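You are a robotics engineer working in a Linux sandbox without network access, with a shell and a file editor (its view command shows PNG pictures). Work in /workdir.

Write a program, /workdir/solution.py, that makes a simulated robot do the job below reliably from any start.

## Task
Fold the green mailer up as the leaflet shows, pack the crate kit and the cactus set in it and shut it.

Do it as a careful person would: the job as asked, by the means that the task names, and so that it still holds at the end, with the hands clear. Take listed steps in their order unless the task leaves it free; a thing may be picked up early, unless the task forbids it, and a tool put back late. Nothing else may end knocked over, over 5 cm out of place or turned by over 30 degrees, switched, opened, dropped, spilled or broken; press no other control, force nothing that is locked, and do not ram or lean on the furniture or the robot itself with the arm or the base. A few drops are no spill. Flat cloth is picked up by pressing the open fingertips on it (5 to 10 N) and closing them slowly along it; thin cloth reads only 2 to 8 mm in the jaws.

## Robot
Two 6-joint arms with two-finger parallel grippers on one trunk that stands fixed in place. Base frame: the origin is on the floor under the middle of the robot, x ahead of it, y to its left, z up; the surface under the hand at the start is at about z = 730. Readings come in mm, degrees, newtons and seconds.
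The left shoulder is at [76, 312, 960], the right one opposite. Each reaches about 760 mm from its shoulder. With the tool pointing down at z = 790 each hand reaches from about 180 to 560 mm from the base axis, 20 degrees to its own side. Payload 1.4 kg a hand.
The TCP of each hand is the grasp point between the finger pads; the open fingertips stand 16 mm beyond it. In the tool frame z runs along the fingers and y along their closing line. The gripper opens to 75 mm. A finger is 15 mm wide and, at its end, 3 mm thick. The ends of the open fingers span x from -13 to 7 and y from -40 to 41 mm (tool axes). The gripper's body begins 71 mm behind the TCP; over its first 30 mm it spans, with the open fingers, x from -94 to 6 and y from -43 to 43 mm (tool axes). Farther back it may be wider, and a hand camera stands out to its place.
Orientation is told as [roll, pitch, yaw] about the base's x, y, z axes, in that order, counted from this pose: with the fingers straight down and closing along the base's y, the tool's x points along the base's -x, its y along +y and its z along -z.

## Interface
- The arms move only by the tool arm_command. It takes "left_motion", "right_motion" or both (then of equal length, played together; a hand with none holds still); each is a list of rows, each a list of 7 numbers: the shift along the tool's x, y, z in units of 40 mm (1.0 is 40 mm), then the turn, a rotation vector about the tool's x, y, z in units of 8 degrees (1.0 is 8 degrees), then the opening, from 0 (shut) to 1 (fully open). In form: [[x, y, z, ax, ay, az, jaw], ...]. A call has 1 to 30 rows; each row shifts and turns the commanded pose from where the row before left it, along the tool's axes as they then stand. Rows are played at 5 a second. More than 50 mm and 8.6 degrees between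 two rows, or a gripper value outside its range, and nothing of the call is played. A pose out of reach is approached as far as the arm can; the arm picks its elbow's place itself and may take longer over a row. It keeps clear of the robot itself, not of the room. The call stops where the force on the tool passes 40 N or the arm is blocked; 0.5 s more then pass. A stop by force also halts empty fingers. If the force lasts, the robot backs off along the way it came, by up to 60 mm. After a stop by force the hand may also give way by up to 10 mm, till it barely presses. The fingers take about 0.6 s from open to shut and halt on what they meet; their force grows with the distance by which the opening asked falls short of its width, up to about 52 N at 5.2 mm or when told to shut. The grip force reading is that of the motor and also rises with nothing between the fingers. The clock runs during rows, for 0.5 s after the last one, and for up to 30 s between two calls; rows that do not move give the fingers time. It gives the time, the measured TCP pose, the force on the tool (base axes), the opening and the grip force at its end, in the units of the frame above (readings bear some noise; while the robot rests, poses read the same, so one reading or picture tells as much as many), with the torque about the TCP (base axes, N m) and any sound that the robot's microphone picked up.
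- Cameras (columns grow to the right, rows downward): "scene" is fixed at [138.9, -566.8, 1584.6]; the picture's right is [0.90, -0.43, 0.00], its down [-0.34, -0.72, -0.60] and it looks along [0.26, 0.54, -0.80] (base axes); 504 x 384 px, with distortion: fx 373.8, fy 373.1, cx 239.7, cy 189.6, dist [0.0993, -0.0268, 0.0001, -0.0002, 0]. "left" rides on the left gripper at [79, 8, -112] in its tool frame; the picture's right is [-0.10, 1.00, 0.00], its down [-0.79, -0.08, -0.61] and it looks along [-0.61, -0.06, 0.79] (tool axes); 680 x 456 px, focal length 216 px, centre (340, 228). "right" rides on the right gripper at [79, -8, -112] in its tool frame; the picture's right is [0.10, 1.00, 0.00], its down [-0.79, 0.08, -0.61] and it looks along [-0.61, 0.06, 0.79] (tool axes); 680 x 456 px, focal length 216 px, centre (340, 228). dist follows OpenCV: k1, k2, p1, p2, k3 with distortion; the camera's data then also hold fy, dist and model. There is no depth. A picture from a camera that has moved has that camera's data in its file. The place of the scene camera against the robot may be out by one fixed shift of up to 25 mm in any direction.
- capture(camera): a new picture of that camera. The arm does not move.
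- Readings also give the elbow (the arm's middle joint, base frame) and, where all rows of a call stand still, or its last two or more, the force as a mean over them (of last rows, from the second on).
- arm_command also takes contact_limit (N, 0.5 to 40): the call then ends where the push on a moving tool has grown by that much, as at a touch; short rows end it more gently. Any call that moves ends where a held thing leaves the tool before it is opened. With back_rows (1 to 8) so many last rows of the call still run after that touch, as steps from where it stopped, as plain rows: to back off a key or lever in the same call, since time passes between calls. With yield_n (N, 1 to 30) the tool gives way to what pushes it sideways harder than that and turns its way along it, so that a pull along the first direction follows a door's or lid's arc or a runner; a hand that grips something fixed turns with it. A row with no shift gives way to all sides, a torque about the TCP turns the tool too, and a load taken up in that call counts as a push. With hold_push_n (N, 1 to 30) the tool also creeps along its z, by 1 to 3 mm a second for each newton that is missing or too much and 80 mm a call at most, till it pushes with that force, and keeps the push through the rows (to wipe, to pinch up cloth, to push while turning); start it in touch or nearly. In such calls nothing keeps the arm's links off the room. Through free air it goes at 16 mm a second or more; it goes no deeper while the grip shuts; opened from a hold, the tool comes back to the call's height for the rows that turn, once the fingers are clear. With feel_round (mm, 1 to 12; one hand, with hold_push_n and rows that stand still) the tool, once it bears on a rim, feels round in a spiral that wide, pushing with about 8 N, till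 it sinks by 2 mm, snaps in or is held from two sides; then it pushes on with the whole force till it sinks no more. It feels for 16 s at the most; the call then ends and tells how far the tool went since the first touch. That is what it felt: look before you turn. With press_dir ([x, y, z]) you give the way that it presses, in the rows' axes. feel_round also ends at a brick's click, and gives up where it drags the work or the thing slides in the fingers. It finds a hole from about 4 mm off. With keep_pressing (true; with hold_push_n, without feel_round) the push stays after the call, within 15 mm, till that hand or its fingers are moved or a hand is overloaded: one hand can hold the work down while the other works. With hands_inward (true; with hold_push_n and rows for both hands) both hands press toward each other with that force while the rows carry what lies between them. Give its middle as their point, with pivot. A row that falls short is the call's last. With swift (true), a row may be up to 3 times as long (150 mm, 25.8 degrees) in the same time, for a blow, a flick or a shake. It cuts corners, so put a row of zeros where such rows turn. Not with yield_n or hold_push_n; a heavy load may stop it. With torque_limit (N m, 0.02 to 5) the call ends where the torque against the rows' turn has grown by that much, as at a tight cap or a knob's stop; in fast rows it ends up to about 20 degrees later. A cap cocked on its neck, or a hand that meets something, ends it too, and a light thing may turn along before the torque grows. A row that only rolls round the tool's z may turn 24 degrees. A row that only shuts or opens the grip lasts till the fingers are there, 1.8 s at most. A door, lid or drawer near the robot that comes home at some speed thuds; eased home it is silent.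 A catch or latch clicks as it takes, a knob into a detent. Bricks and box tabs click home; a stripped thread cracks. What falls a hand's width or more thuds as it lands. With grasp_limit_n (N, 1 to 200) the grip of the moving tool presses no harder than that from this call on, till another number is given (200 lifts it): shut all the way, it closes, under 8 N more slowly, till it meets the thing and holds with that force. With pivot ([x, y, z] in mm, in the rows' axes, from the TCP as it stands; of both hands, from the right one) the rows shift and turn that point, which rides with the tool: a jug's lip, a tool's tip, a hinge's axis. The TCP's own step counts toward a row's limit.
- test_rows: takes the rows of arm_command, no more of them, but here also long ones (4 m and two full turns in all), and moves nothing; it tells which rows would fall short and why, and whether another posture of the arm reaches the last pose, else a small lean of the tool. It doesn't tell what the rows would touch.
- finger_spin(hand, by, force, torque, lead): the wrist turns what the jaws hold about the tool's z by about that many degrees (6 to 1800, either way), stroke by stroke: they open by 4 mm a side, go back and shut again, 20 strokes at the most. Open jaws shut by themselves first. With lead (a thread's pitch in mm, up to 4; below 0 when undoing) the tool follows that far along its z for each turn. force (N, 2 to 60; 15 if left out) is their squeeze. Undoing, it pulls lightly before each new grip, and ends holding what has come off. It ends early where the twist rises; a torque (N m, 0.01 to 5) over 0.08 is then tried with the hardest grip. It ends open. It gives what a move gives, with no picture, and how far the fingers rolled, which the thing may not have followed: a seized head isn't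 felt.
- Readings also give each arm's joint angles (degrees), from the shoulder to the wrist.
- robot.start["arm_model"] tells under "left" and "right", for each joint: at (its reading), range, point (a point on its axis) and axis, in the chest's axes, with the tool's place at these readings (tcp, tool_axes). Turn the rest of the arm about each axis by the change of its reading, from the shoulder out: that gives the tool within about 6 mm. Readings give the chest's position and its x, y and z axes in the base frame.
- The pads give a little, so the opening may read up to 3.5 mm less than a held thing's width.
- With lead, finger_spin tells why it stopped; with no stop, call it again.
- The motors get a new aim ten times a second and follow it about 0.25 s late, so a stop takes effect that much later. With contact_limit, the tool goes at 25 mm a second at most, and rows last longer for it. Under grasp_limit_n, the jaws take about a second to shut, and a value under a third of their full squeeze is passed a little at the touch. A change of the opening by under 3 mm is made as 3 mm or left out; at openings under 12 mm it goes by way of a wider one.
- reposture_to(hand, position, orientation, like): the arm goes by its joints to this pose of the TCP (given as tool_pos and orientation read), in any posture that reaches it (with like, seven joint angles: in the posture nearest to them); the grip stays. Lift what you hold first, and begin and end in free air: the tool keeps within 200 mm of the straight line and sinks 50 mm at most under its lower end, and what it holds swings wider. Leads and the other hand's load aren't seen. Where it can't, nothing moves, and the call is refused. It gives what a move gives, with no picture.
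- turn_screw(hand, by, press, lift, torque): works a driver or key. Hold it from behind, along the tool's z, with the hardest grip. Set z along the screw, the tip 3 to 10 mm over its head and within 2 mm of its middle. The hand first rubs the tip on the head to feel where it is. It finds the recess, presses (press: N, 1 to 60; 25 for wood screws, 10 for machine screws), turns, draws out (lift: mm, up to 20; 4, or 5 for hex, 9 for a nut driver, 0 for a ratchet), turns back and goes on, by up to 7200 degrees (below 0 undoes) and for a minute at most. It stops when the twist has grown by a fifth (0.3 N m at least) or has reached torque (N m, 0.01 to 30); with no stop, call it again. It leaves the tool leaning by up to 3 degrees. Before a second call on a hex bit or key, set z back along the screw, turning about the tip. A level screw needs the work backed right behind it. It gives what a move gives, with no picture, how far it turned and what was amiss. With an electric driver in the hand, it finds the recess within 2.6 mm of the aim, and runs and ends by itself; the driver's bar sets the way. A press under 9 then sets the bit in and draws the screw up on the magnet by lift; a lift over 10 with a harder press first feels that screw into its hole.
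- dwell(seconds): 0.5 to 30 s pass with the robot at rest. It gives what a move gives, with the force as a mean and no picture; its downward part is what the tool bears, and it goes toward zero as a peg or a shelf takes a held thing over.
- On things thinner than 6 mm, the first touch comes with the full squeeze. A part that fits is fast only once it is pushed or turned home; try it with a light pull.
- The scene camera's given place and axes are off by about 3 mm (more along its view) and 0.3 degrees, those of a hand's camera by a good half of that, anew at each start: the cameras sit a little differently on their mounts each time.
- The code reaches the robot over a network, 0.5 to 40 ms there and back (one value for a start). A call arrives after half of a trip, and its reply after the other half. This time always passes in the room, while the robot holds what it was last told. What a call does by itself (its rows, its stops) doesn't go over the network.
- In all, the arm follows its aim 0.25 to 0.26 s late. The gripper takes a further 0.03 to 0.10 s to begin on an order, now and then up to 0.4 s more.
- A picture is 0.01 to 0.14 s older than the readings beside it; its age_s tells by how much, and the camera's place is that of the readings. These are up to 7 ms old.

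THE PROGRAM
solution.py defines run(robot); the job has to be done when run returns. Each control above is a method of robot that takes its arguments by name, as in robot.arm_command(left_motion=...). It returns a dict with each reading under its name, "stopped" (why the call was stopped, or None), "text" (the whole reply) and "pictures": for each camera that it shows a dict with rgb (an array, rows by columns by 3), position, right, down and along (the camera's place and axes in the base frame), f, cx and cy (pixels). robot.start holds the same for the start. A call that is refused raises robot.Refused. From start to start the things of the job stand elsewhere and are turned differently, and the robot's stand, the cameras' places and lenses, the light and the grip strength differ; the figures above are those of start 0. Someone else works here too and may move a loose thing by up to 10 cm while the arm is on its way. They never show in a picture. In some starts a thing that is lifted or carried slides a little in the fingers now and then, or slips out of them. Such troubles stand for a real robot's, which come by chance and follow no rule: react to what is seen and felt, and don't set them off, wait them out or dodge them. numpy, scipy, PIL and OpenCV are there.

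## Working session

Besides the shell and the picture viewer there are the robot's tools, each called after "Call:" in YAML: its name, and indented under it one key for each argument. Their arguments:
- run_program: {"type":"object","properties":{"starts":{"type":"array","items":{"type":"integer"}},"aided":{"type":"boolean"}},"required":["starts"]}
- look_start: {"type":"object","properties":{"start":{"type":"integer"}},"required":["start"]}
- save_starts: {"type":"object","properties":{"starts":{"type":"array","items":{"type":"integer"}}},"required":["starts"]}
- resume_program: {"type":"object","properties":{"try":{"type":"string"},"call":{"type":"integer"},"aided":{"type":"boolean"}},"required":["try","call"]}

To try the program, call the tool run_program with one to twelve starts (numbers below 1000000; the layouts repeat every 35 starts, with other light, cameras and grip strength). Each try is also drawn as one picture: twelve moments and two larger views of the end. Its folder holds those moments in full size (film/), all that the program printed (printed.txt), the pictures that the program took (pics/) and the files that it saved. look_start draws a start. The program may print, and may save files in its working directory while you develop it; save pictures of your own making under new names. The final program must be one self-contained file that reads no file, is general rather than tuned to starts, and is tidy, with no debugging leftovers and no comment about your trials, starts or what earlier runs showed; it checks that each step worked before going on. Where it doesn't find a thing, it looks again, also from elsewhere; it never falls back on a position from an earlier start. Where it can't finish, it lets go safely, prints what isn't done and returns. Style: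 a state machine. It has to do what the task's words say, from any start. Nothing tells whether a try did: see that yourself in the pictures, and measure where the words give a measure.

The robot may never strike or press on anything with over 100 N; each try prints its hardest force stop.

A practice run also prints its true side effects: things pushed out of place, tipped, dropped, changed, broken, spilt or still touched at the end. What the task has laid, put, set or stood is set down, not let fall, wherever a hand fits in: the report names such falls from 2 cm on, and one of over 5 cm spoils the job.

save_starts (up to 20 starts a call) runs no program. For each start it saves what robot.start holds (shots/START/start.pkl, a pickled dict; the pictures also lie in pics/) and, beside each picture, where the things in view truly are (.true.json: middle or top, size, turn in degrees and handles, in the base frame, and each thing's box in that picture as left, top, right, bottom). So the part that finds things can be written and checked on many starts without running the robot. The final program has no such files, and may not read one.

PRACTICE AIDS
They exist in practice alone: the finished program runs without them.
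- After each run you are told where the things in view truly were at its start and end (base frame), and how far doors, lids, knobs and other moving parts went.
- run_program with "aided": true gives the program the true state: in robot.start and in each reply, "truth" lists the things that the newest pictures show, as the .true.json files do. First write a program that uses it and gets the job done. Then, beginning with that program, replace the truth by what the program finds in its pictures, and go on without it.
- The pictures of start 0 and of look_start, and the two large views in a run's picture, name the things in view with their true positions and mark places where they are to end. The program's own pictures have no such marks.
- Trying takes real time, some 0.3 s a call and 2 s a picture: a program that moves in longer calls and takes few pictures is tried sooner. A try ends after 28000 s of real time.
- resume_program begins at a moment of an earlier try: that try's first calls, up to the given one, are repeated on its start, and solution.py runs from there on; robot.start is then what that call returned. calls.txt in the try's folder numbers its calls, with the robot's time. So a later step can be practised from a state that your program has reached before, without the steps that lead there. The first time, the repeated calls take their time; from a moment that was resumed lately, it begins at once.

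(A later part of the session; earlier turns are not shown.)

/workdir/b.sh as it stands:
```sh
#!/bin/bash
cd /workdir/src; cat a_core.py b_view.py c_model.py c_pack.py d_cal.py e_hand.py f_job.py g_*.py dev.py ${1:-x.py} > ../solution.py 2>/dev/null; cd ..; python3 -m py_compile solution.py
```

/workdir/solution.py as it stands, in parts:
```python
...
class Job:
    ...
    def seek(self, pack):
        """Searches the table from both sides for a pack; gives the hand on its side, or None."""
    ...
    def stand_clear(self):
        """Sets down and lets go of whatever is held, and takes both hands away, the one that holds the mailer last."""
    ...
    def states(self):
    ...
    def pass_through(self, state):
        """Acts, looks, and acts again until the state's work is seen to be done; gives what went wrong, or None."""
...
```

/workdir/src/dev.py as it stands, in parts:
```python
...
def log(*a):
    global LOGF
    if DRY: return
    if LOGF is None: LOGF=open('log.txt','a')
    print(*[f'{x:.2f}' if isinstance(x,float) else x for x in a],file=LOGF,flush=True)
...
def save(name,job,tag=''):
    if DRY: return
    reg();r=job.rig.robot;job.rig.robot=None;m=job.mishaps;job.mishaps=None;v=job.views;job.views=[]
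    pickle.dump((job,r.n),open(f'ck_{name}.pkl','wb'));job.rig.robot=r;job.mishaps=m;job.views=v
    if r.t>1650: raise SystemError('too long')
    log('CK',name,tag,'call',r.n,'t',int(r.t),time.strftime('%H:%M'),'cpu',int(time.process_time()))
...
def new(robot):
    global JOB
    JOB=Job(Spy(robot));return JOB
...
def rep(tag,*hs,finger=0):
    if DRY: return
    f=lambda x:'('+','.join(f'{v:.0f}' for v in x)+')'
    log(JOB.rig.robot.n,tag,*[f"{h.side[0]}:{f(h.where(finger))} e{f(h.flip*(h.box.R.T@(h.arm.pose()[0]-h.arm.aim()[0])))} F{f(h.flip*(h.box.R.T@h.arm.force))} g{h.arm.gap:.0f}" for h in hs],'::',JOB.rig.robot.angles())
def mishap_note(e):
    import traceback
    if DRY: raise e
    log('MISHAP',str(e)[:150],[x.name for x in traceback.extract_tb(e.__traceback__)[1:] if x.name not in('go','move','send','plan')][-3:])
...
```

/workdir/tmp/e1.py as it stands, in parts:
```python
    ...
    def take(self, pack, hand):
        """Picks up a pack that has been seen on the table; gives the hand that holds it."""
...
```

```bash
cd /workdir && cat > src/x2.py <<'EOF'
def packtest(j):
    for pack in j.packs:
        try:
            hand=j.take(pack,j.seek(pack));rep('taken',hand)
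        except j.mishaps as e: mishap_note(e)
        j.stand_clear()
@guard
def run(robot):
    j=new(robot)
    for number,state in enumerate(j.states()):
        save("s%d"%number,j,state.name)
        if j.pass_through(state):
            log("GAVE UP",state.name)
            if number in (1,13,14): continue
            if 0<number<13 and robot is not None and j.rig.robot.t<1100: packtest(j)
            return
    save("end",j,"END")
EOF
./b.sh x2.py && cat t.sh
```

```text
#!/bin/bash
# t.sh FIRST [N]: tails of the logs from run FIRST on
cd /workdir; for d in runs/*; do n=$(basename $d | cut -d_ -f1); if [ $((10#$n)) -ge $1 ]; then echo "== $d"; grep "^CK" $d/log.txt | tail -1;  grep -v "^CK" $d/log.txt | tail -${2:-6} | cut -c1-${3:-200}; fi; done
```

Call:
run_program:
  starts: [142,144,150,154,158,167,171,172,151,160,153,149]
  aided: true

```text
start 142: the program ran to its end; ended at 1272 s after 646 calls; force stops 1, the hardest at 40 N; side effects: none; picture: runs/082_start142/film.png
truly, at the start (base frame, mm): green mailer middle [443.0, 26.0, 731.0], turned -115.0 degrees; crate kit middle [622.0, 243.0, 738.0], turned 77.0 degrees; green mailer inside top [446.0, 24.0, 733.0], turned -115.0 degrees; cactus set middle [684.0, -174.0, 738.0], turned -35.0 degrees; green mailer right inner wall middle [367.0, -133.0, 731.0], turned to -0.0 degrees (shut 90.0, open 0.0); green mailer right wall top middle [381.0, -105.0, 731.0], turned to -0.0 degrees (shut 90.0, open 0.0); green mailer right outer wall middle [395.0, -76.0, 731.0], turned to -0.0 degrees (shut 90.0, open 0.0); green mailer right back ear middle [468.0, -98.0, 731.0], turned to 0.0 degrees (shut 90.0, open 0.0); green mailer right front ear middle [331.0, -33.0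, 731.0], turned to -0.0 degrees (shut 90.0, open 0.0); green mailer right lid wing middle [541.0, -124.0, 731.0], turned to 0.0 degrees (shut 90.0, open 0.0); green mailer back wall middle [513.0, -7.0, 731.0], turned to -0.0 degrees (shut 90.0, open 0.0); green mailer front wall middle [373.0, 59.0, 731.0], turned to 0.0 degrees (shut 90.0, open 0.0); green mailer lid middle [581.0, -40.0, 731.0], turned to -0.0 degrees (shut 90.0, open 0.0); green mailer tuck flap middle [647.0, -71.0, 731.0], turned to -0.0 degrees (shut 90.0, open 0.0); green mailer left back ear middle [555.0, 85.0, 731.0], turned to 0.0 degrees (shut 90.0, open 0.0); green mailer left front ear middle [417.0, 150.0, 731.0], turned to -0.0 degrees (shut 90.0, open 0.0)
truly, at the end (base frame, mm): crate kit middle [538.0, 250.0, 738.0], turned 79.0 degrees; cactus set middle [684.0, -174.0, 738.0], turned -35.0 degrees; glazed roof panel middle [218.0, -560.0, 738.0], turned 180.0 degrees; stair tread middle [371.0, -570.0, 772.0], turned -180.0 degrees; stair tread middle [468.0, -570.0, 772.0], turned -180.0 degrees; stair tread middle [371.0, -662.0, 772.0], turned -180.0 degrees; green mailer right wall top middle [402.0, -82.0, 790.0], turned to 75.3 degrees (shut 90.0, open 0.0); green mailer right outer wall middle [401.0, -85.0, 761.0], turned to 89.7 degrees (shut 90.0, open 0.0); green mailer right inner wall middle [402.0, -78.0, 763.0], turned to 103.7 degrees (shut 90.0, open 0.0); green mailer left wall top middle [417.0, 78.0, 790.0], turned to 84.8 degrees (shut 90.0, open 0.0); newel post middle [570.0, -542.0, 769.0], turned 180.0 degrees; green mailer left outer wall middle [417.0, 81.0, 761.0], turned to 89.5 degrees (shut 90.0, open 0.0); green mailer left inner wall middle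 [417.0, 74.0, 762.0], turned to 94.4 degrees (shut 90.0, open 0.0); green mailer left lid wing middle [417.0, 68.0, 768.0], turned to 92.5 degrees (shut 90.0, open 0.0); stair tread middle [468.0, -662.0, 772.0], turned -180.0 degrees; pole sleeve middle [620.0, -542.0, 763.0], turned 180.0 degrees
truly, parts that move: green mailer right inner wall turns from 90 (shut) to 0 (open) degrees: -0 at the start, -0 to 119 on the way, 103.7 at the end; green mailer right wall top turns from 90 (shut) to 0 (open) degrees: -0 at the start, -0 to 83.2 on the way, 75.3 at the end; green mailer right outer wall turns from 90 (shut) to 0 (open) degrees: -0 at the start, -1.4 to 90.4 on the way, 89.7 at the end; green mailer right back ear turns from 90 (shut) to 0 (open) degrees: 0 at the start, -1.3 to 151 on the way, 89.4 at the end; green mailer right front ear turns from 90 (shut) to 0 (open) degrees: -0 at the start, -11.5 to 145.3 on the way, 89.4 at the end; green mailer right lid wing turns from 90 (shut) to 0 (open) degrees: 0 at the start, 0 to 160.4 on the way, 95 at the end; green mailer back wall turns from 90 (shut) to 0 (open) degrees: -0 at the start, -0.2 to 139.2 on the way, 91.2 at the end; green mailer front wall turns from 90 (shut) to 0 (open) degrees: 0 at the start, 0 to 140.3 on the way, 89.2 at the end

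start 144: the program ran to its end; ended at 1131 s after 542 calls; force stops 0; side effects: mailer flap is still touched; picture: runs/082_start144/film.png
truly, at the start (base frame, mm): green mailer middle [452.0, -44.0, 731.0], turned -61.0 degrees; crate kit middle [653.0, 164.0, 738.0], turned 130.0 degrees; green mailer inside top [455.0, -42.0, 733.0], turned -61.0 degrees; cactus set middle [657.0, -172.0, 738.0], turned 145.0 degrees; green mailer right front ear middle [434.0, -169.0, 731.0], turned to -0.0 degrees (shut 90.0, open 0.0); green mailer front wall middle [384.0, -81.0, 731.0], turned to 0.0 degrees (shut 90.0, open 0.0); green mailer right outer wall middle [506.0, -142.0, 731.0], turned to -0.0 degrees (shut 90.0, open 0.0); green mailer right wall top middle [522.0, -170.0, 731.0], turned to -0.0 degrees (shut 90.0, open 0.0); green mailer right inner wall middle [537.0, -198.0, 731.0], turned to -0.0 degrees (shut 90.0, open 0.0); green mailer left front ear middle [336.0, 8.0, 731.0], turned to -0.0 degrees (shut 90.0, open 0.0); green mailer right back ear middle [567.0, -95.0, 731.0], turned to 0.0 degrees (shut 90.0, open 0.0); green mailer left outer wall middle [397.0, 55.0, 731.0], turned to -0.0 degrees (shut 90.0, open 0.0); green mailer back wall middle [520.0, -6.0, 731.0], turned to -0.0 degrees (shut 90.0, open 0.0); green mailer left wall top middle [381.0, 83.0, 731.0], turned to -0.0 degrees (shut 90.0, open 0.0); green mailer left back ear middle [469.0, 81.0, 731.0], turned to 0.0 degrees (shut 90.0, open 0.0); green mailer left inner wall middle [366.0, 110.0, 731.0], turned to -0.0 degrees (shut 90.0, open 0.0)
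truly, at the end (base frame, mm): green mailer middle [311.0, -45.0, 712.0], turned -128.0 degrees; crate kit middle [543.0, 170.0, 738.0], turned 134.0 degrees; green mailer inside top [313.0, -47.0, 715.0], turned -128.0 degrees; cactus set middle [657.0, -172.0, 738.0], turned 145.0 degrees; green mailer right lid wing middle [213.0, -134.0, 764.0], turned to 2.9 degrees (shut 90.0, open 0.0); green mailer lid middle [264.0, -70.0, 807.0], turned to 16.2 degrees (shut 90.0, open 0.0); green mailer right back ear middle [265.0, -120.0, 709.0], turned to 89.4 degrees (shut 90.0, open 0.0); green mailer tuck flap middle [209.0, -56.0, 851.0], turned to -0.0 degrees (shut 90.0, open 0.0); green mailer back wall middle [319.0, -79.0, 756.0], turned to 90.0 degrees (shut 90.0, open 0.0); glazed roof panel middle [218.0, -660.0, 738.0], turned 180.0 degrees; stair tread middle [371.0, -670.0, 772.0], turned -180.0 degrees; green mailer right outer wall middle [247.0, -103.0, 696.0], turned to 89.6 degrees (shut 90.0, open 0.0); green mailer right inner wall middle [250.0, -98.0, 701.0], turned to 98.8 degrees (shut 90.0, open 0.0); green mailer left lid wing middle [315.0, -5.0, 850.0], turned to -0.8 degrees (shut 90.0, open 0.0); stair tread middle [468.0, -670.0, 772.0], turned -180.0 degrees; green mailer left wall top middle [318.0, 12.0, 794.0], turned to 82.7 degrees (shut 90.0, open 0.0)
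truly, parts that move: green mailer right front ear turns from 90 (shut) to 0 (open) degrees: -0 at the start, -11.4 to 153.1 on the way, 89.4 at the end; green mailer front wall turns from 90 (shut) to 0 (open) degrees: 0 at the start, 0 to 140.3 on the way, 89.9 at the end; green mailer right outer wall turns from 90 (shut) to 0 (open) degrees: -0 at the start, -1.2 to 90.4 on the way, 89.6 at the end; green mailer right wall top turns from 90 (shut) to 0 (open) degrees: -0 at the start, -0.1 to 81.7 on the way, 80.4 at the end; green mailer right inner wall turns from 90 (shut) to 0 (open) degrees: -0 at the start, -0 to 119.3 on the way, 98.8 at the end; green mailer left front ear turns from 90 (shut) to 0 (open) degrees: -0 at the start, -11.4 to 144.5 on the way, 89.4 at the end; green mailer right back ear turns from 90 (shut) to 0 (open) degrees: 0 at the start, -2.8 to 151.9 on the way, 89.4 at the end; green mailer left outer wall turns from 90 (shut) to 0 (open) degrees: -0 at the start, -0 to 90.4 on the way, 89.6 at the end

start 150: the program ran to its end; ended at 1203 s after 630 calls; force stops 0; side effects: none; picture: runs/082_start150/film.png
truly, at the start (base frame, mm): green mailer middle [444.0, -80.0, 731.0], turned -71.0 degrees; crate kit middle [647.0, 142.0, 738.0], turned -100.0 degrees; green mailer inside top [447.0, -79.0, 733.0], turned -71.0 degrees; cactus set middle [683.0, -336.0, 738.0], turned -42.0 degrees; green mailer right front ear middle [405.0, -201.0, 731.0], turned to -0.0 degrees (shut 90.0, open 0.0); green mailer right wall top middle [491.0, -217.0, 731.0], turned to -0.0 degrees (shut 90.0, open 0.0); green mailer right outer wall middle [480.0, -187.0, 731.0], turned to -0.0 degrees (shut 90.0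, open 0.0); green mailer right inner wall middle [501.0, -247.0, 731.0], turned to -0.0 degrees (shut 90.0, open 0.0); green mailer front wall middle [371.0, -106.0, 731.0], turned to 0.0 degrees (shut 90.0, open 0.0); green mailer right back ear middle [548.0, -151.0, 731.0], turned to 0.0 degrees (shut 90.0, open 0.0); green mailer left front ear middle [339.0, -10.0, 731.0], turned to -0.0 degrees (shut 90.0, open 0.0); green mailer back wall middle [517.0, -55.0, 731.0], turned to -0.0 degrees (shut 90.0, open 0.0); green mailer left outer wall middle [407.0, 26.0, 731.0], turned to -0.0 degrees (shut 90.0, open 0.0); green mailer right lid wing middle [619.0, -118.0, 731.0], turned to 0.0 degrees (shut 90.0, open 0.0); green mailer left wall top middle [396.0, 57.0, 731.0], turned to -0.0 degrees (shut 90.0, open 0.0); green mailer left back ear middle [482.0, 40.0, 731.0], turned to 0.0 degrees (shut 90.0, open 0.0)
truly, at the end (base frame, mm): crate kit middle [631.0, 143.0, 738.0], turned -104.0 degrees; green mailer right wall top middle [400.0, -103.0, 790.0], turned to 75.9 degrees (shut 90.0, open 0.0); green mailer right outer wall middle [400.0, -106.0, 761.0], turned to 89.7 degrees (shut 90.0, open 0.0); green mailer right inner wall middle [400.0, -99.0, 763.0], turned to 103.2 degrees (shut 90.0, open 0.0); green mailer left wall top middle [401.0, 57.0, 790.0], turned to 81.1 degrees (shut 90.0, open 0.0); green mailer right lid wing middle [400.0, -94.0, 769.0], turned to 92.2 degrees (shut 90.0, open 0.0); green mailer left outer wall middle [402.0, 60.0, 761.0], turned to 89.6 degrees (shut 90.0, open 0.0); green mailer left inner wall middle [401.0, 53.0, 762.0], turned to 98.1 degrees (shut 90.0, open 0.0); green mailer left lid wing middle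 [402.0, 48.0, 769.0], turned to 92.3 degrees (shut 90.0, open 0.0); glazed roof panel middle [218.0, -710.0, 738.0], turned 180.0 degrees; stair tread middle [371.0, -720.0, 772.0], turned -180.0 degrees; green mailer tuck flap middle [355.0, -23.0, 766.0], turned to 91.6 degrees (shut 90.0, open 0.0); green mailer front wall middle [352.0, -23.0, 760.0], turned to 89.2 degrees (shut 90.0, open 0.0); green mailer lid middle [401.0, -23.0, 790.0], turned to 87.9 degrees (shut 90.0, open 0.0); stair tread middle [468.0, -720.0, 772.0], turned -180.0 degrees
truly, parts that move: green mailer right front ear turns from 90 (shut) to 0 (open) degrees: -0 at the start, -10.6 to 142.7 on the way, 89.4 at the end; green mailer right wall top turns from 90 (shut) to 0 (open) degrees: -0 at the start, -0.3 to 83.7 on the way, 75.9 at the end; green mailer right outer wall turns from 90 (shut) to 0 (open) degrees: -0 at the start, -1.6 to 90.4 on the way, 89.7 at the end; green mailer right inner wall turns from 90 (shut) to 0 (open) degrees: -0 at the start, -0.1 to 118.9 on the way, 103.2 at the end; green mailer front wall turns from 90 (shut) to 0 (open) degrees: 0 at the start, 0 to 139.8 on the way, 89.2 at the end; green mailer right back ear turns from 90 (shut) to 0 (open) degrees: 0 at the start, -1.2 to 156.8 on the way, 89.4 at the end; green mailer left front ear turns from 90 (shut) to 0 (open) degrees: -0 at the start, -10.6 to 150 on the way, 89.4 at the end; green mailer back wall turns from 90 (shut) to 0 (open) degrees: -0 at the start, -0.3 to 139.5 on the way, 91.1 at the end

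start 154: the program ran to its end; ended at 1524 s after 747 calls; force stops 0; side effects: none; picture: runs/082_start154/film.png
truly, at the start (base frame, mm): green mailer middle [493.0, -40.0, 731.0], turned 68.0 degrees; crate kit middle [666.0, 205.0, 738.0], turned -74.0 degrees; green mailer inside top [489.0, -39.0, 733.0], turned 68.0 degrees; cactus set middle [659.0, -141.0, 738.0], turned 91.0 degrees; green mailer right lid wing middle [387.0, 104.0, 731.0], turned to 0.0 degrees (shut 90.0, open 0.0); green mailer left inner wall middle [426.0, -203.0, 731.0], turned to -0.0 degrees (shut 90.0, open 0.0); green mailer left back ear middle [384.0, -104.0, 731.0], turned to 0.0 degrees (shut 90.0, open 0.0); green mailer left wall top middle [438.0, -174.0, 731.0], turned to -0.0 degrees (shut 90.0, open 0.0); green mailer left outer wall middle [450.0, -144.0, 731.0], turned to -0.0 degrees (shut 90.0, open 0.0); green mailer left lid wing middle [316.0, -67.0, 731.0], turned to 0.0 degrees (shut 90.0, open 0.0); green mailer right back ear middle [461.0, 82.0, 731.0], turned to 0.0 degrees (shut 90.0, open 0.0); green mailer tuck flap middle [284.0, 46.0, 731.0], turned to -0.0 degrees (shut 90.0, open 0.0); green mailer lid middle [351.0, 18.0, 731.0], turned to -0.0 degrees (shut 90.0, open 0.0); green mailer back wall middle [421.0, -10.0, 731.0], turned to -0.0 degrees (shut 90.0, open 0.0); green mailer left front ear middle [525.0, -162.0, 731.0], turned to -0.0 degrees (shut 90.0, open 0.0); green mailer right outer wall middle [536.0, 64.0, 731.0], turned to -0.0 degrees (shut 90.0, open 0.0)
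truly, at the end (base frame, mm): crate kit middle [666.0, 205.0, 738.0], turned -74.0 degrees; cactus set middle [659.0, -141.0, 738.0], turned 91.0 degrees; glazed roof panel middle [218.0, -610.0, 738.0], turned 180.0 degrees; stair tread middle [371.0, -620.0, 772.0], turned -180.0 degrees; green mailer right wall top middle [416.0, -71.0, 790.0], turned to 76.1 degrees (shut 90.0, open 0.0); stair tread middle [468.0, -620.0, 772.0], turned -180.0 degrees; green mailer left wall top middle [404.0, 89.0, 790.0], turned to 86.2 degrees (shut 90.0, open 0.0); green mailer right outer wall middle [416.0, -74.0, 761.0], turned to 89.7 degrees (shut 90.0, open 0.0); green mailer left outer wall middle [404.0, 93.0, 761.0], turned to 89.5 degrees (shut 90.0, open 0.0); green mailer right inner wall middle [416.0, -67.0, 763.0], turned to 103.0 degrees (shut 90.0, open 0.0); green mailer left inner wall middle [405.0, 86.0, 762.0], turned to 93.1 degrees (shut 90.0, open 0.0); stair tread middle [371.0, -712.0, 772.0], turned -180.0 degrees; green mailer front wall middle [361.0, 6.0, 760.0], turned to 89.2 degrees (shut 90.0, open 0.0); green mailer lid middle [411.0, 9.0, 787.0], turned to 91.5 degrees (shut 90.0, open 0.0); stair tread middle [468.0, -712.0, 772.0], turned -180.0 degrees
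truly, parts that move: green mailer right lid wing turns from 90 (shut) to 0 (open) degrees: 0 at the start, 0 to 156.6 on the way, 93.4 at the end; green mailer left inner wall turns from 90 (shut) to 0 (open) degrees: -0 at the start, -1.8 to 112.4 on the way, 93.1 at the end; green mailer left back ear turns from 90 (shut) to 0 (open) degrees: 0 at the start, -4.7 to 142.2 on the way, 89.4 at the end; green mailer left wall top turns from 90 (shut) to 0 (open) degrees: -0 at the start, -2.1 to 98.5 on the way, 86.2 at the end; green mailer left outer wall turns from 90 (shut) to 0 (open) degrees: -0 at the start, -2 to 90.4 on the way, 89.5 at the end; green mailer left lid wing turns from 90 (shut) to 0 (open) degrees: 0 at the start, -8.8 to 156 on the way, 93 at the end; green mailer right back ear turns from 90 (shut) to 0 (open) degrees: 0 at the start, -4.7 to 162.2 on the way, 89.4 at the end; green mailer tuck flap turns from 90 (shut) to 0 (open) degrees: -0 at the start, -0.8 to 120.1 on the way, 88 at the end

start 158: the program ran to its end; ended at 1350 s after 660 calls; force stops 0; side effects: none; picture: runs/082_start158/film.png
truly, at the start (base frame, mm): green mailer middle [440.0, 29.0, 731.0], turned -99.0 degrees; crate kit middle [577.0, 248.0, 738.0], turned 100.0 degrees; green mailer inside top [444.0, 29.0, 733.0], turned -99.0 degrees; cactus set middle [637.0, -172.0, 738.0], turned 64.0 degrees; glazed roof panel middle [218.0, -560.0, 738.0], turned 180.0 degrees; stair tread middle [371.0, -570.0, 772.0], turned -180.0 degrees; stair tread middle [468.0, -570.0, 772.0], turned -180.0 degrees; stair tread middle [371.0, -662.0, 772.0], turned -180.0 degrees; stair tread middle [468.0, -662.0, 772.0], turned -180.0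 degrees; newel post middle [570.0, -542.0, 769.0], turned 180.0 degrees; green mailer right inner wall middle [413.0, -145.0, 731.0], turned to -0.0 degrees (shut 90.0, open 0.0); pole sleeve middle [620.0, -542.0, 763.0], turned 180.0 degrees; green mailer left inner wall middle [466.0, 203.0, 731.0], turned to -0.0 degrees (shut 90.0, open 0.0); green mailer right wall top middle [418.0, -114.0, 731.0], turned to -0.0 degrees (shut 90.0, open 0.0)
truly, at the end (base frame, mm): crate kit middle [584.0, 247.0, 738.0], turned 100.0 degrees; glazed roof panel middle [218.0, -560.0, 738.0], turned 180.0 degrees; stair tread middle [371.0, -570.0, 772.0], turned -180.0 degrees; stair tread middle [468.0, -570.0, 772.0], turned -180.0 degrees; stair tread middle [371.0, -662.0, 772.0], turned -180.0 degrees; green mailer right wall top middle [395.0, -86.0, 790.0], turned to 76.6 degrees (shut 90.0, open 0.0); green mailer left wall top middle [389.0, 74.0, 790.0], turned to 82.1 degrees (shut 90.0, open 0.0); green mailer right outer wall middle [396.0, -89.0, 761.0], turned to 89.7 degrees (shut 90.0, open 0.0); green mailer right inner wall middle [395.0, -82.0, 763.0], turned to 102.5 degrees (shut 90.0, open 0.0); green mailer left outer wall middle [389.0, 78.0, 761.0], turned to 89.6 degrees (shut 90.0, open 0.0); green mailer right lid wing middle [396.0, -76.0, 766.0], turned to 94.1 degrees (shut 90.0, open 0.0); green mailer left inner wall middle [389.0, 71.0, 762.0], turned to 97.1 degrees (shut 90.0, open 0.0); stair tread middle [468.0, -662.0, 772.0], turned -180.0 degrees; green mailer front wall middle [343.0, -8.0, 760.0], turned to 89.1 degrees (shut 90.0, open 0.0); green mailer lid middle [392.0, -6.0, 787.0], turned to 91.5 degrees (shut 90.0, open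 0.0); green mailer back wall middle [440.0, -4.0, 761.0], turned to 91.3 degrees (shut 90.0, open 0.0)
truly, parts that move: green mailer right inner wall turns from 90 (shut) to 0 (open) degrees: -0 at the start, -0 to 116.9 on the way, 102.5 at the end; green mailer left inner wall turns from 90 (shut) to 0 (open) degrees: -0 at the start, -0 to 118 on the way, 97.1 at the end; green mailer right wall top turns from 90 (shut) to 0 (open) degrees: -0 at the start, -0 to 85.6 on the way, 76.6 at the end; green mailer left front ear turns from 90 (shut) to 0 (open) degrees: -0 at the start, -9.6 to 147.5 on the way, 89.4 at the end; green mailer left wall top turns from 90 (shut) to 0 (open) degrees: -0 at the start, -0 to 98.2 on the way, 82.1 at the end; green mailer left outer wall turns from 90 (shut) to 0 (open) degrees: -0 at the start, -0 to 90.4 on the way, 89.6 at the end; green mailer left back ear turns from 90 (shut) to 0 (open) degrees: 0 at the start, -6.7 to 150.5 on the way, 89.4 at the end; green mailer front wall turns from 90 (shut) to 0 (open) degrees: 0 at the start, 0 to 139.4 on the way, 89.1 at the end

start 167: the program ran to its end; ended at 1191 s after 627 calls; force stops 0; side effects: none; picture: runs/082_start167/film.png
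truly, at the start (base frame, mm): green mailer middle [484.0, -73.0, 731.0], turned -99.0 degrees; crate kit middle [679.0, 102.0, 738.0], turned -72.0 degrees; green mailer inside top [488.0, -74.0, 733.0], turned -99.0 degrees; cactus set middle [666.0, -272.0, 738.0], turned 115.0 degrees; green mailer right inner wall middle [456.0, -247.0, 731.0], turned to -0.0 degrees (shut 90.0, open 0.0); green mailer right wall top middle [461.0, -216.0, 731.0], turned to -0.0 degrees (shut 90.0, open 0.0); green mailer right front ear middle [393.0, -161.0, 731.0], turned to -0.0 degrees (shut 90.0, open 0.0); green mailer right outer wall middle [466.0, -184.0, 731.0], turned to -0.0 degrees (shut 90.0, open 0.0); green mailer right back ear middle [543.0, -185.0, 731.0], turned to 0.0 degrees (shut 90.0, open 0.0); green mailer front wall middle [408.0, -61.0, 731.0], turned to 0.0 degrees (shut 90.0, open 0.0); green mailer right lid wing middle [620.0, -190.0, 731.0], turned to 0.0 degrees (shut 90.0, open 0.0); green mailer back wall middle [561.0, -86.0, 731.0], turned to -0.0 degrees (shut 90.0, open 0.0); green mailer lid middle [635.0, -98.0, 731.0], turned to -0.0 degrees (shut 90.0, open 0.0); green mailer left front ear middle [425.0, 39.0, 731.0], turned to -0.0 degrees (shut 90.0, open 0.0); green mailer left outer wall middle [502.0, 38.0, 731.0], turned to -0.0 degrees (shut 90.0, open 0.0); green mailer left back ear middle [575.0, 14.0, 731.0], turned to 0.0 degrees (shut 90.0, open 0.0)
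truly, at the end (base frame, mm): green mailer middle [412.0, -14.0, 731.0], turned -89.0 degrees; crate kit middle [679.0, 102.0, 738.0], turned -72.0 degrees; cactus set middle [651.0, -270.0, 738.0], turned 116.0 degrees; green mailer right wall top middle [414.0, -94.0, 790.0], turned to 79.4 degrees (shut 90.0, open 0.0); green mailer right outer wall middle [414.0, -98.0, 761.0], turned to 89.6 degrees (shut 90.0, open 0.0); glazed roof panel middle [218.0, -660.0, 738.0], turned 180.0 degrees; green mailer right inner wall middle [414.0, -90.0, 763.0], turned to 99.8 degrees (shut 90.0, open 0.0); stair tread middle [371.0, -670.0, 772.0], turned -180.0 degrees; green mailer left wall top middle [410.0, 66.0, 790.0], turned to 82.9 degrees (shut 90.0, open 0.0); green mailer left outer wall middle [410.0, 69.0, 761.0], turned to 89.6 degrees (shut 90.0, open 0.0); stair tread middle [468.0, -670.0, 772.0], turned -180.0 degrees; green mailer left inner wall middle [410.0, 62.0, 762.0], turned to 96.3 degrees (shut 90.0, open 0.0); green mailer left lid wing middle [412.0, 57.0, 766.0], turned to 91.6 degrees (shut 90.0, open 0.0); green mailer front wall middle [363.0, -15.0, 760.0], turned to 89.1 degrees (shut 90.0, open 0.0); green mailer tuck flap middle [366.0, -15.0, 759.0], turned to 88.0 degrees (shut 90.0, open 0.0); green mailer lid middle [412.0, -14.0, 787.0], turned to 91.5 degrees (shut 90.0, open 0.0)
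truly, parts that move: green mailer right inner wall turns from 90 (shut) to 0 (open) degrees: -0 at the start, -0 to 118.2 on the way, 99.8 at the end; green mailer right wall top turns from 90 (shut) to 0 (open) degrees: -0 at the start, -0 to 89.3 on the way, 79.4 at the end; green mailer right front ear turns from 90 (shut) to 0 (open) degrees: -0 at the start, -11 to 144.4 on the way, 89.4 at the end; green mailer right outer wall turns from 90 (shut) to 0 (open) degrees: -0 at the start, -0.2 to 90.4 on the way, 89.6 at the end; green mailer right back ear turns from 90 (shut) to 0 (open) degrees: 0 at the start, -1.4 to 147.8 on the way, 89.4 at the end; green mailer front wall turns from 90 (shut) to 0 (open) degrees: 0 at the start, 0 to 140.1 on the way, 89.1 at the end; green mailer right lid wing turns from 90 (shut) to 0 (open) degrees: 0 at the start, 0 to 154.5 on the way, 91.3 at the end; green mailer back wall turns from 90 (shut) to 0 (open) degrees: -0 at the start, -0.5 to 139.5 on the way, 91.3 at the end

start 171: the program ran to its end; ended at 1380 s after 667 calls; force stops 1, the hardest at 40 N; side effects: none; picture: runs/082_start171/film.png
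truly, at the start (base frame, mm): green mailer middle [473.0, 62.0, 731.0], turned -75.0 degrees; crate kit middle [626.0, 297.0, 738.0], turned 90.0 degrees; green mailer inside top [477.0, 63.0, 733.0], turned -75.0 degrees; cactus set middle [695.0, -102.0, 738.0], turned 46.0 degrees; stair tread middle [371.0, -520.0, 772.0], turned -180.0 degrees; stair tread middle [468.0, -520.0, 772.0], turned -180.0 degrees; stair tread middle [371.0, -612.0, 772.0], turned -180.0 degrees; glazed roof panel middle [218.0, -510.0, 738.0], turned 180.0 degrees; stair tread middle [468.0, -612.0, 772.0], turned -180.0 degrees; newel post middle [570.0, -492.0, 769.0], turned 180.0 degrees; pole sleeve middle [620.0, -492.0, 763.0], turned 180.0 degrees; tiled stair base middle [620.0, -625.0, 839.0], turned 180.0 degrees; green mailer left inner wall middle [427.0, 233.0, 731.0], turned to -0.0 degrees (shut 90.0, open 0.0); green mailer left wall top middle [436.0, 202.0, 731.0], turned to -0.0 degrees (shut 90.0, open 0.0)
truly, at the end (base frame, mm): crate kit middle [532.0, 288.0, 756.0], turned 91.0 degrees; glazed roof panel middle [218.0, -510.0, 738.0], turned 180.0 degrees; stair tread middle [371.0, -520.0, 772.0], turned -180.0 degrees; stair tread middle [468.0, -520.0, 772.0], turned -180.0 degrees; stair tread middle [371.0, -612.0, 772.0], turned -180.0 degrees; green mailer right wall top middle [400.0, -87.0, 790.0], turned to 76.5 degrees (shut 90.0, open 0.0); stair tread middle [468.0, -612.0, 772.0], turned -180.0 degrees; newel post middle [570.0, -492.0, 769.0], turned 180.0 degrees; green mailer right outer wall middle [400.0, -90.0, 761.0], turned to 89.7 degrees (shut 90.0, open 0.0); green mailer right inner wall middle [400.0, -83.0, 763.0],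 turned to 102.6 degrees (shut 90.0, open 0.0); green mailer left wall top middle [401.0, 74.0, 790.0], turned to 81.9 degrees (shut 90.0, open 0.0); green mailer left outer wall middle [401.0, 77.0, 761.0], turned to 89.6 degrees (shut 90.0, open 0.0); green mailer left inner wall middle [401.0, 70.0, 762.0], turned to 97.3 degrees (shut 90.0, open 0.0); pole sleeve middle [620.0, -492.0, 763.0], turned 180.0 degrees; green mailer front wall middle [352.0, -6.0, 760.0], turned to 89.1 degrees (shut 90.0, open 0.0); green mailer lid middle [401.0, -7.0, 787.0], turned to 91.5 degrees (shut 90.0, open 0.0)
truly, parts that move: green mailer left inner wall turns from 90 (shut) to 0 (open) degrees: -0 at the start, -0 to 115 on the way, 97.3 at the end; green mailer left wall top turns from 90 (shut) to 0 (open) degrees: -0 at the start, -0 to 98.8 on the way, 81.9 at the end; green mailer left front ear turns from 90 (shut) to 0 (open) degrees: -0 at the start, -8.7 to 144.9 on the way, 89.4 at the end; green mailer left outer wall turns from 90 (shut) to 0 (open) degrees: -0 at the start, -0 to 90.4 on the way, 89.6 at the end; green mailer left back ear turns from 90 (shut) to 0 (open) degrees: 0 at the start, -6.7 to 164.2 on the way, 89.4 at the end; green mailer left lid wing turns from 90 (shut) to 0 (open) degrees: 0 at the start, -1.9 to 155.8 on the way, 93 at the end; green mailer back wall turns from 90 (shut) to 0 (open) degrees: -0 at the start, -0.4 to 139.3 on the way, 91.3 at the end; green mailer front wall turns from 90 (shut) to 0 (open) degrees: 0 at the start, 0 to 138.9 on the way, 89.1 at the end

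start 172: the program ran to its end; ended at 1146 s after 536 calls; force stops 0; side effects: none; picture: runs/082_start172/film.png
truly, at the start (base frame, mm): green mailer middle [409.0, -1.0, 731.0], turned -105.0 degrees; crate kit middle [604.0, 239.0, 738.0], turned -54.0 degrees; green mailer inside top [412.0, -2.0, 733.0], turned -105.0 degrees; cactus set middle [657.0, -204.0, 738.0], turned -27.0 degrees; green mailer right inner wall middle [364.0, -172.0, 731.0], turned to -0.0 degrees (shut 90.0, open 0.0); green mailer right wall top middle [372.0, -141.0, 731.0], turned to -0.0 degrees (shut 90.0, open 0.0); green mailer right outer wall middle [380.0, -110.0, 731.0], turned to -0.0 degrees (shut 90.0, open 0.0); green mailer right front ear middle [310.0, -80.0, 731.0], turned to -0.0 degrees (shut 90.0, open 0.0); green mailer right back ear middle [457.0, -118.0, 731.0], turned to 0.0 degrees (shut 90.0, open 0.0); green mailer right lid wing middle [534.0, -129.0, 731.0], turned to 0.0 degrees (shut 90.0, open 0.0); green mailer front wall middle [334.0, 18.0, 731.0], turned to 0.0 degrees (shut 90.0, open 0.0); green mailer back wall middle [484.0, -20.0, 731.0], turned to -0.0 degrees (shut 90.0, open 0.0); green mailer lid middle [557.0, -39.0, 731.0], turned to -0.0 degrees (shut 90.0, open 0.0); green mailer left front ear middle [360.0, 116.0, 731.0], turned to -0.0 degrees (shut 90.0, open 0.0); green mailer left outer wall middle [437.0, 108.0, 731.0], turned to -0.0 degrees (shut 90.0, open 0.0); green mailer left back ear middle [507.0, 78.0, 731.0], turned to 0.0 degrees (shut 90.0, open 0.0)
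truly, at the end (base frame, mm): green mailer middle [473.0, 17.0, 780.0], turned -102.0 degrees; crate kit middle [602.0, 232.0, 738.0], turned -53.0 degrees; green mailer inside top [475.0, 16.0, 776.0], turned -102.0 degrees; cactus set middle [657.0, -204.0, 738.0], turned -27.0 degrees; stair tread middle [321.0, -570.0, 772.0], turned -180.0 degrees; glazed roof panel middle [168.0, -560.0, 738.0], turned 180.0 degrees; stair tread middle [418.0, -570.0, 772.0], turned -180.0 degrees; stair tread middle [321.0, -662.0, 772.0], turned -180.0 degrees; newel post middle [520.0, -542.0, 769.0], turned 180.0 degrees; stair tread middle [418.0, -662.0, 772.0], turned -180.0 degrees; pole sleeve middle [570.0, -542.0, 763.0], turned 180.0 degrees; green mailer left outer wall middle [519.0, 92.0, 780.0], turned to 89.5 degrees (shut 90.0, open 0.0); green mailer right outer wall middle [484.0, -71.0, 780.0], turned to 89.6 degrees (shut 90.0, open 0.0); green mailer front wall middle [501.0, 11.0, 829.0], turned to 89.4 degrees (shut 90.0, open 0.0)
truly, parts that move: green mailer right inner wall turns from 90 (shut) to 0 (open) degrees: -0 at the start, -0.1 to 118.9 on the way, 100.8 at the end; green mailer right wall top turns from 90 (shut) to 0 (open) degrees: -0 at the start, -0 to 84.7 on the way, 78.3 at the end; green mailer right outer wall turns from 90 (shut) to 0 (open) degrees: -0 at the start, -0.1 to 90.4 on the way, 89.6 at the end; green mailer right front ear turns from 90 (shut) to 0 (open) degrees: -0 at the start, -11.5 to 147.1 on the way, 89.4 at the end; green mailer right back ear turns from 90 (shut) to 0 (open) degrees: 0 at the start, -1.3 to 157 on the way, 89.4 at the end; green mailer right lid wing turns from 90 (shut) to 0 (open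) degrees: 0 at the start, 0 to 17 on the way, 2.8 at the end; green mailer front wall turns from 90 (shut) to 0 (open) degrees: 0 at the start, 0 to 140.3 on the way, 89.4 at the end; green mailer back wall turns from 90 (shut) to 0 (open) degrees: -0 at the start, -0.4 to 139.1 on the way, 89.7 at the end

start 151: the program ran to its end; ended at 521 s after 273 calls; force stops 0; side effects: none; picture: runs/082_start151/film.png
truly, at the start (base frame, mm): green mailer middle [293.0, 33.0, 731.0], turned -122.0 degrees; crate kit middle [509.0, 171.0, 738.0], turned 69.0 degrees; green mailer inside top [297.0, 31.0, 733.0], turned -122.0 degrees; cactus set middle [426.0, -194.0, 738.0], turned 145.0 degrees; newel post middle [420.0, -542.0, 769.0], turned 180.0 degrees; stair tread middle [318.0, -570.0, 772.0], turned -180.0 degrees; pole sleeve middle [470.0, -542.0, 763.0], turned 180.0 degrees; stair tread middle [221.0, -570.0, 772.0], turned -180.0 degrees; stair tread middle [318.0, -662.0, 772.0], turned -180.0 degrees; stair tread middle [221.0, -662.0, 772.0], turned -180.0 degrees; tiled stair base middle [470.0, -675.0, 839.0], turned 180.0 degrees; stair tread middle [618.0, -564.0, 772.0], turned 0.0 degrees; stair landing middle [618.0, -669.0, 772.0], turned 0.0 degrees; green mailer left front ear middle [281.0, 158.0, 731.0], turned to -0.0 degrees (shut 90.0, open 0.0); green mailer left inner wall middle [385.0, 183.0, 731.0], turned to -0.0 degrees (shut 90.0, open 0.0); green mailer left wall top middle [369.0, 156.0, 731.0], turned to -0.0 degrees (shut 90.0, open 0.0)
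truly, at the end (base frame, mm): green mailer middle [343.0, -15.0, 744.0], turned -88.0 degrees; crate kit middle [531.0, 192.0, 738.0], turned 119.0 degrees; green mailer inside top [347.0, -15.0, 747.0], turned -88.0 degrees; cactus set middle [534.0, -184.0, 738.0], turned 144.0 degrees; stair tread middle [318.0, -570.0, 772.0], turned -180.0 degrees; stair tread middle [221.0, -570.0, 772.0], turned -180.0 degrees; newel post middle [420.0, -542.0, 769.0], turned 180.0 degrees; green mailer right inner wall middle [350.0, -191.0, 744.0], turned to -0.0 degrees (shut 90.0, open 0.0); green mailer left inner wall middle [337.0, 161.0, 745.0], turned to 0.1 degrees (shut 90.0, open 0.0); green mailer right wall top middle [349.0, -160.0, 744.0], turned to -0.0 degrees (shut 90.0, open 0.0); green mailer right front ear middle [284.0, -118.0, 754.0], turned to -0.7 degrees (shut 90.0, open 0.0); green mailer left wall top middle [338.0, 130.0, 745.0], turned to 0.1 degrees (shut 90.0, open 0.0); green mailer right outer wall middle [348.0, -128.0, 744.0], turned to 0.2 degrees (shut 90.0, open 0.0); glazed roof panel middle [68.0, -560.0, 738.0], turned 180.0 degrees; stair tread middle [318.0, -662.0, 772.0], turned -180.0 degrees; stair tread middle [221.0, -662.0, 772.0], turned -180.0 degrees
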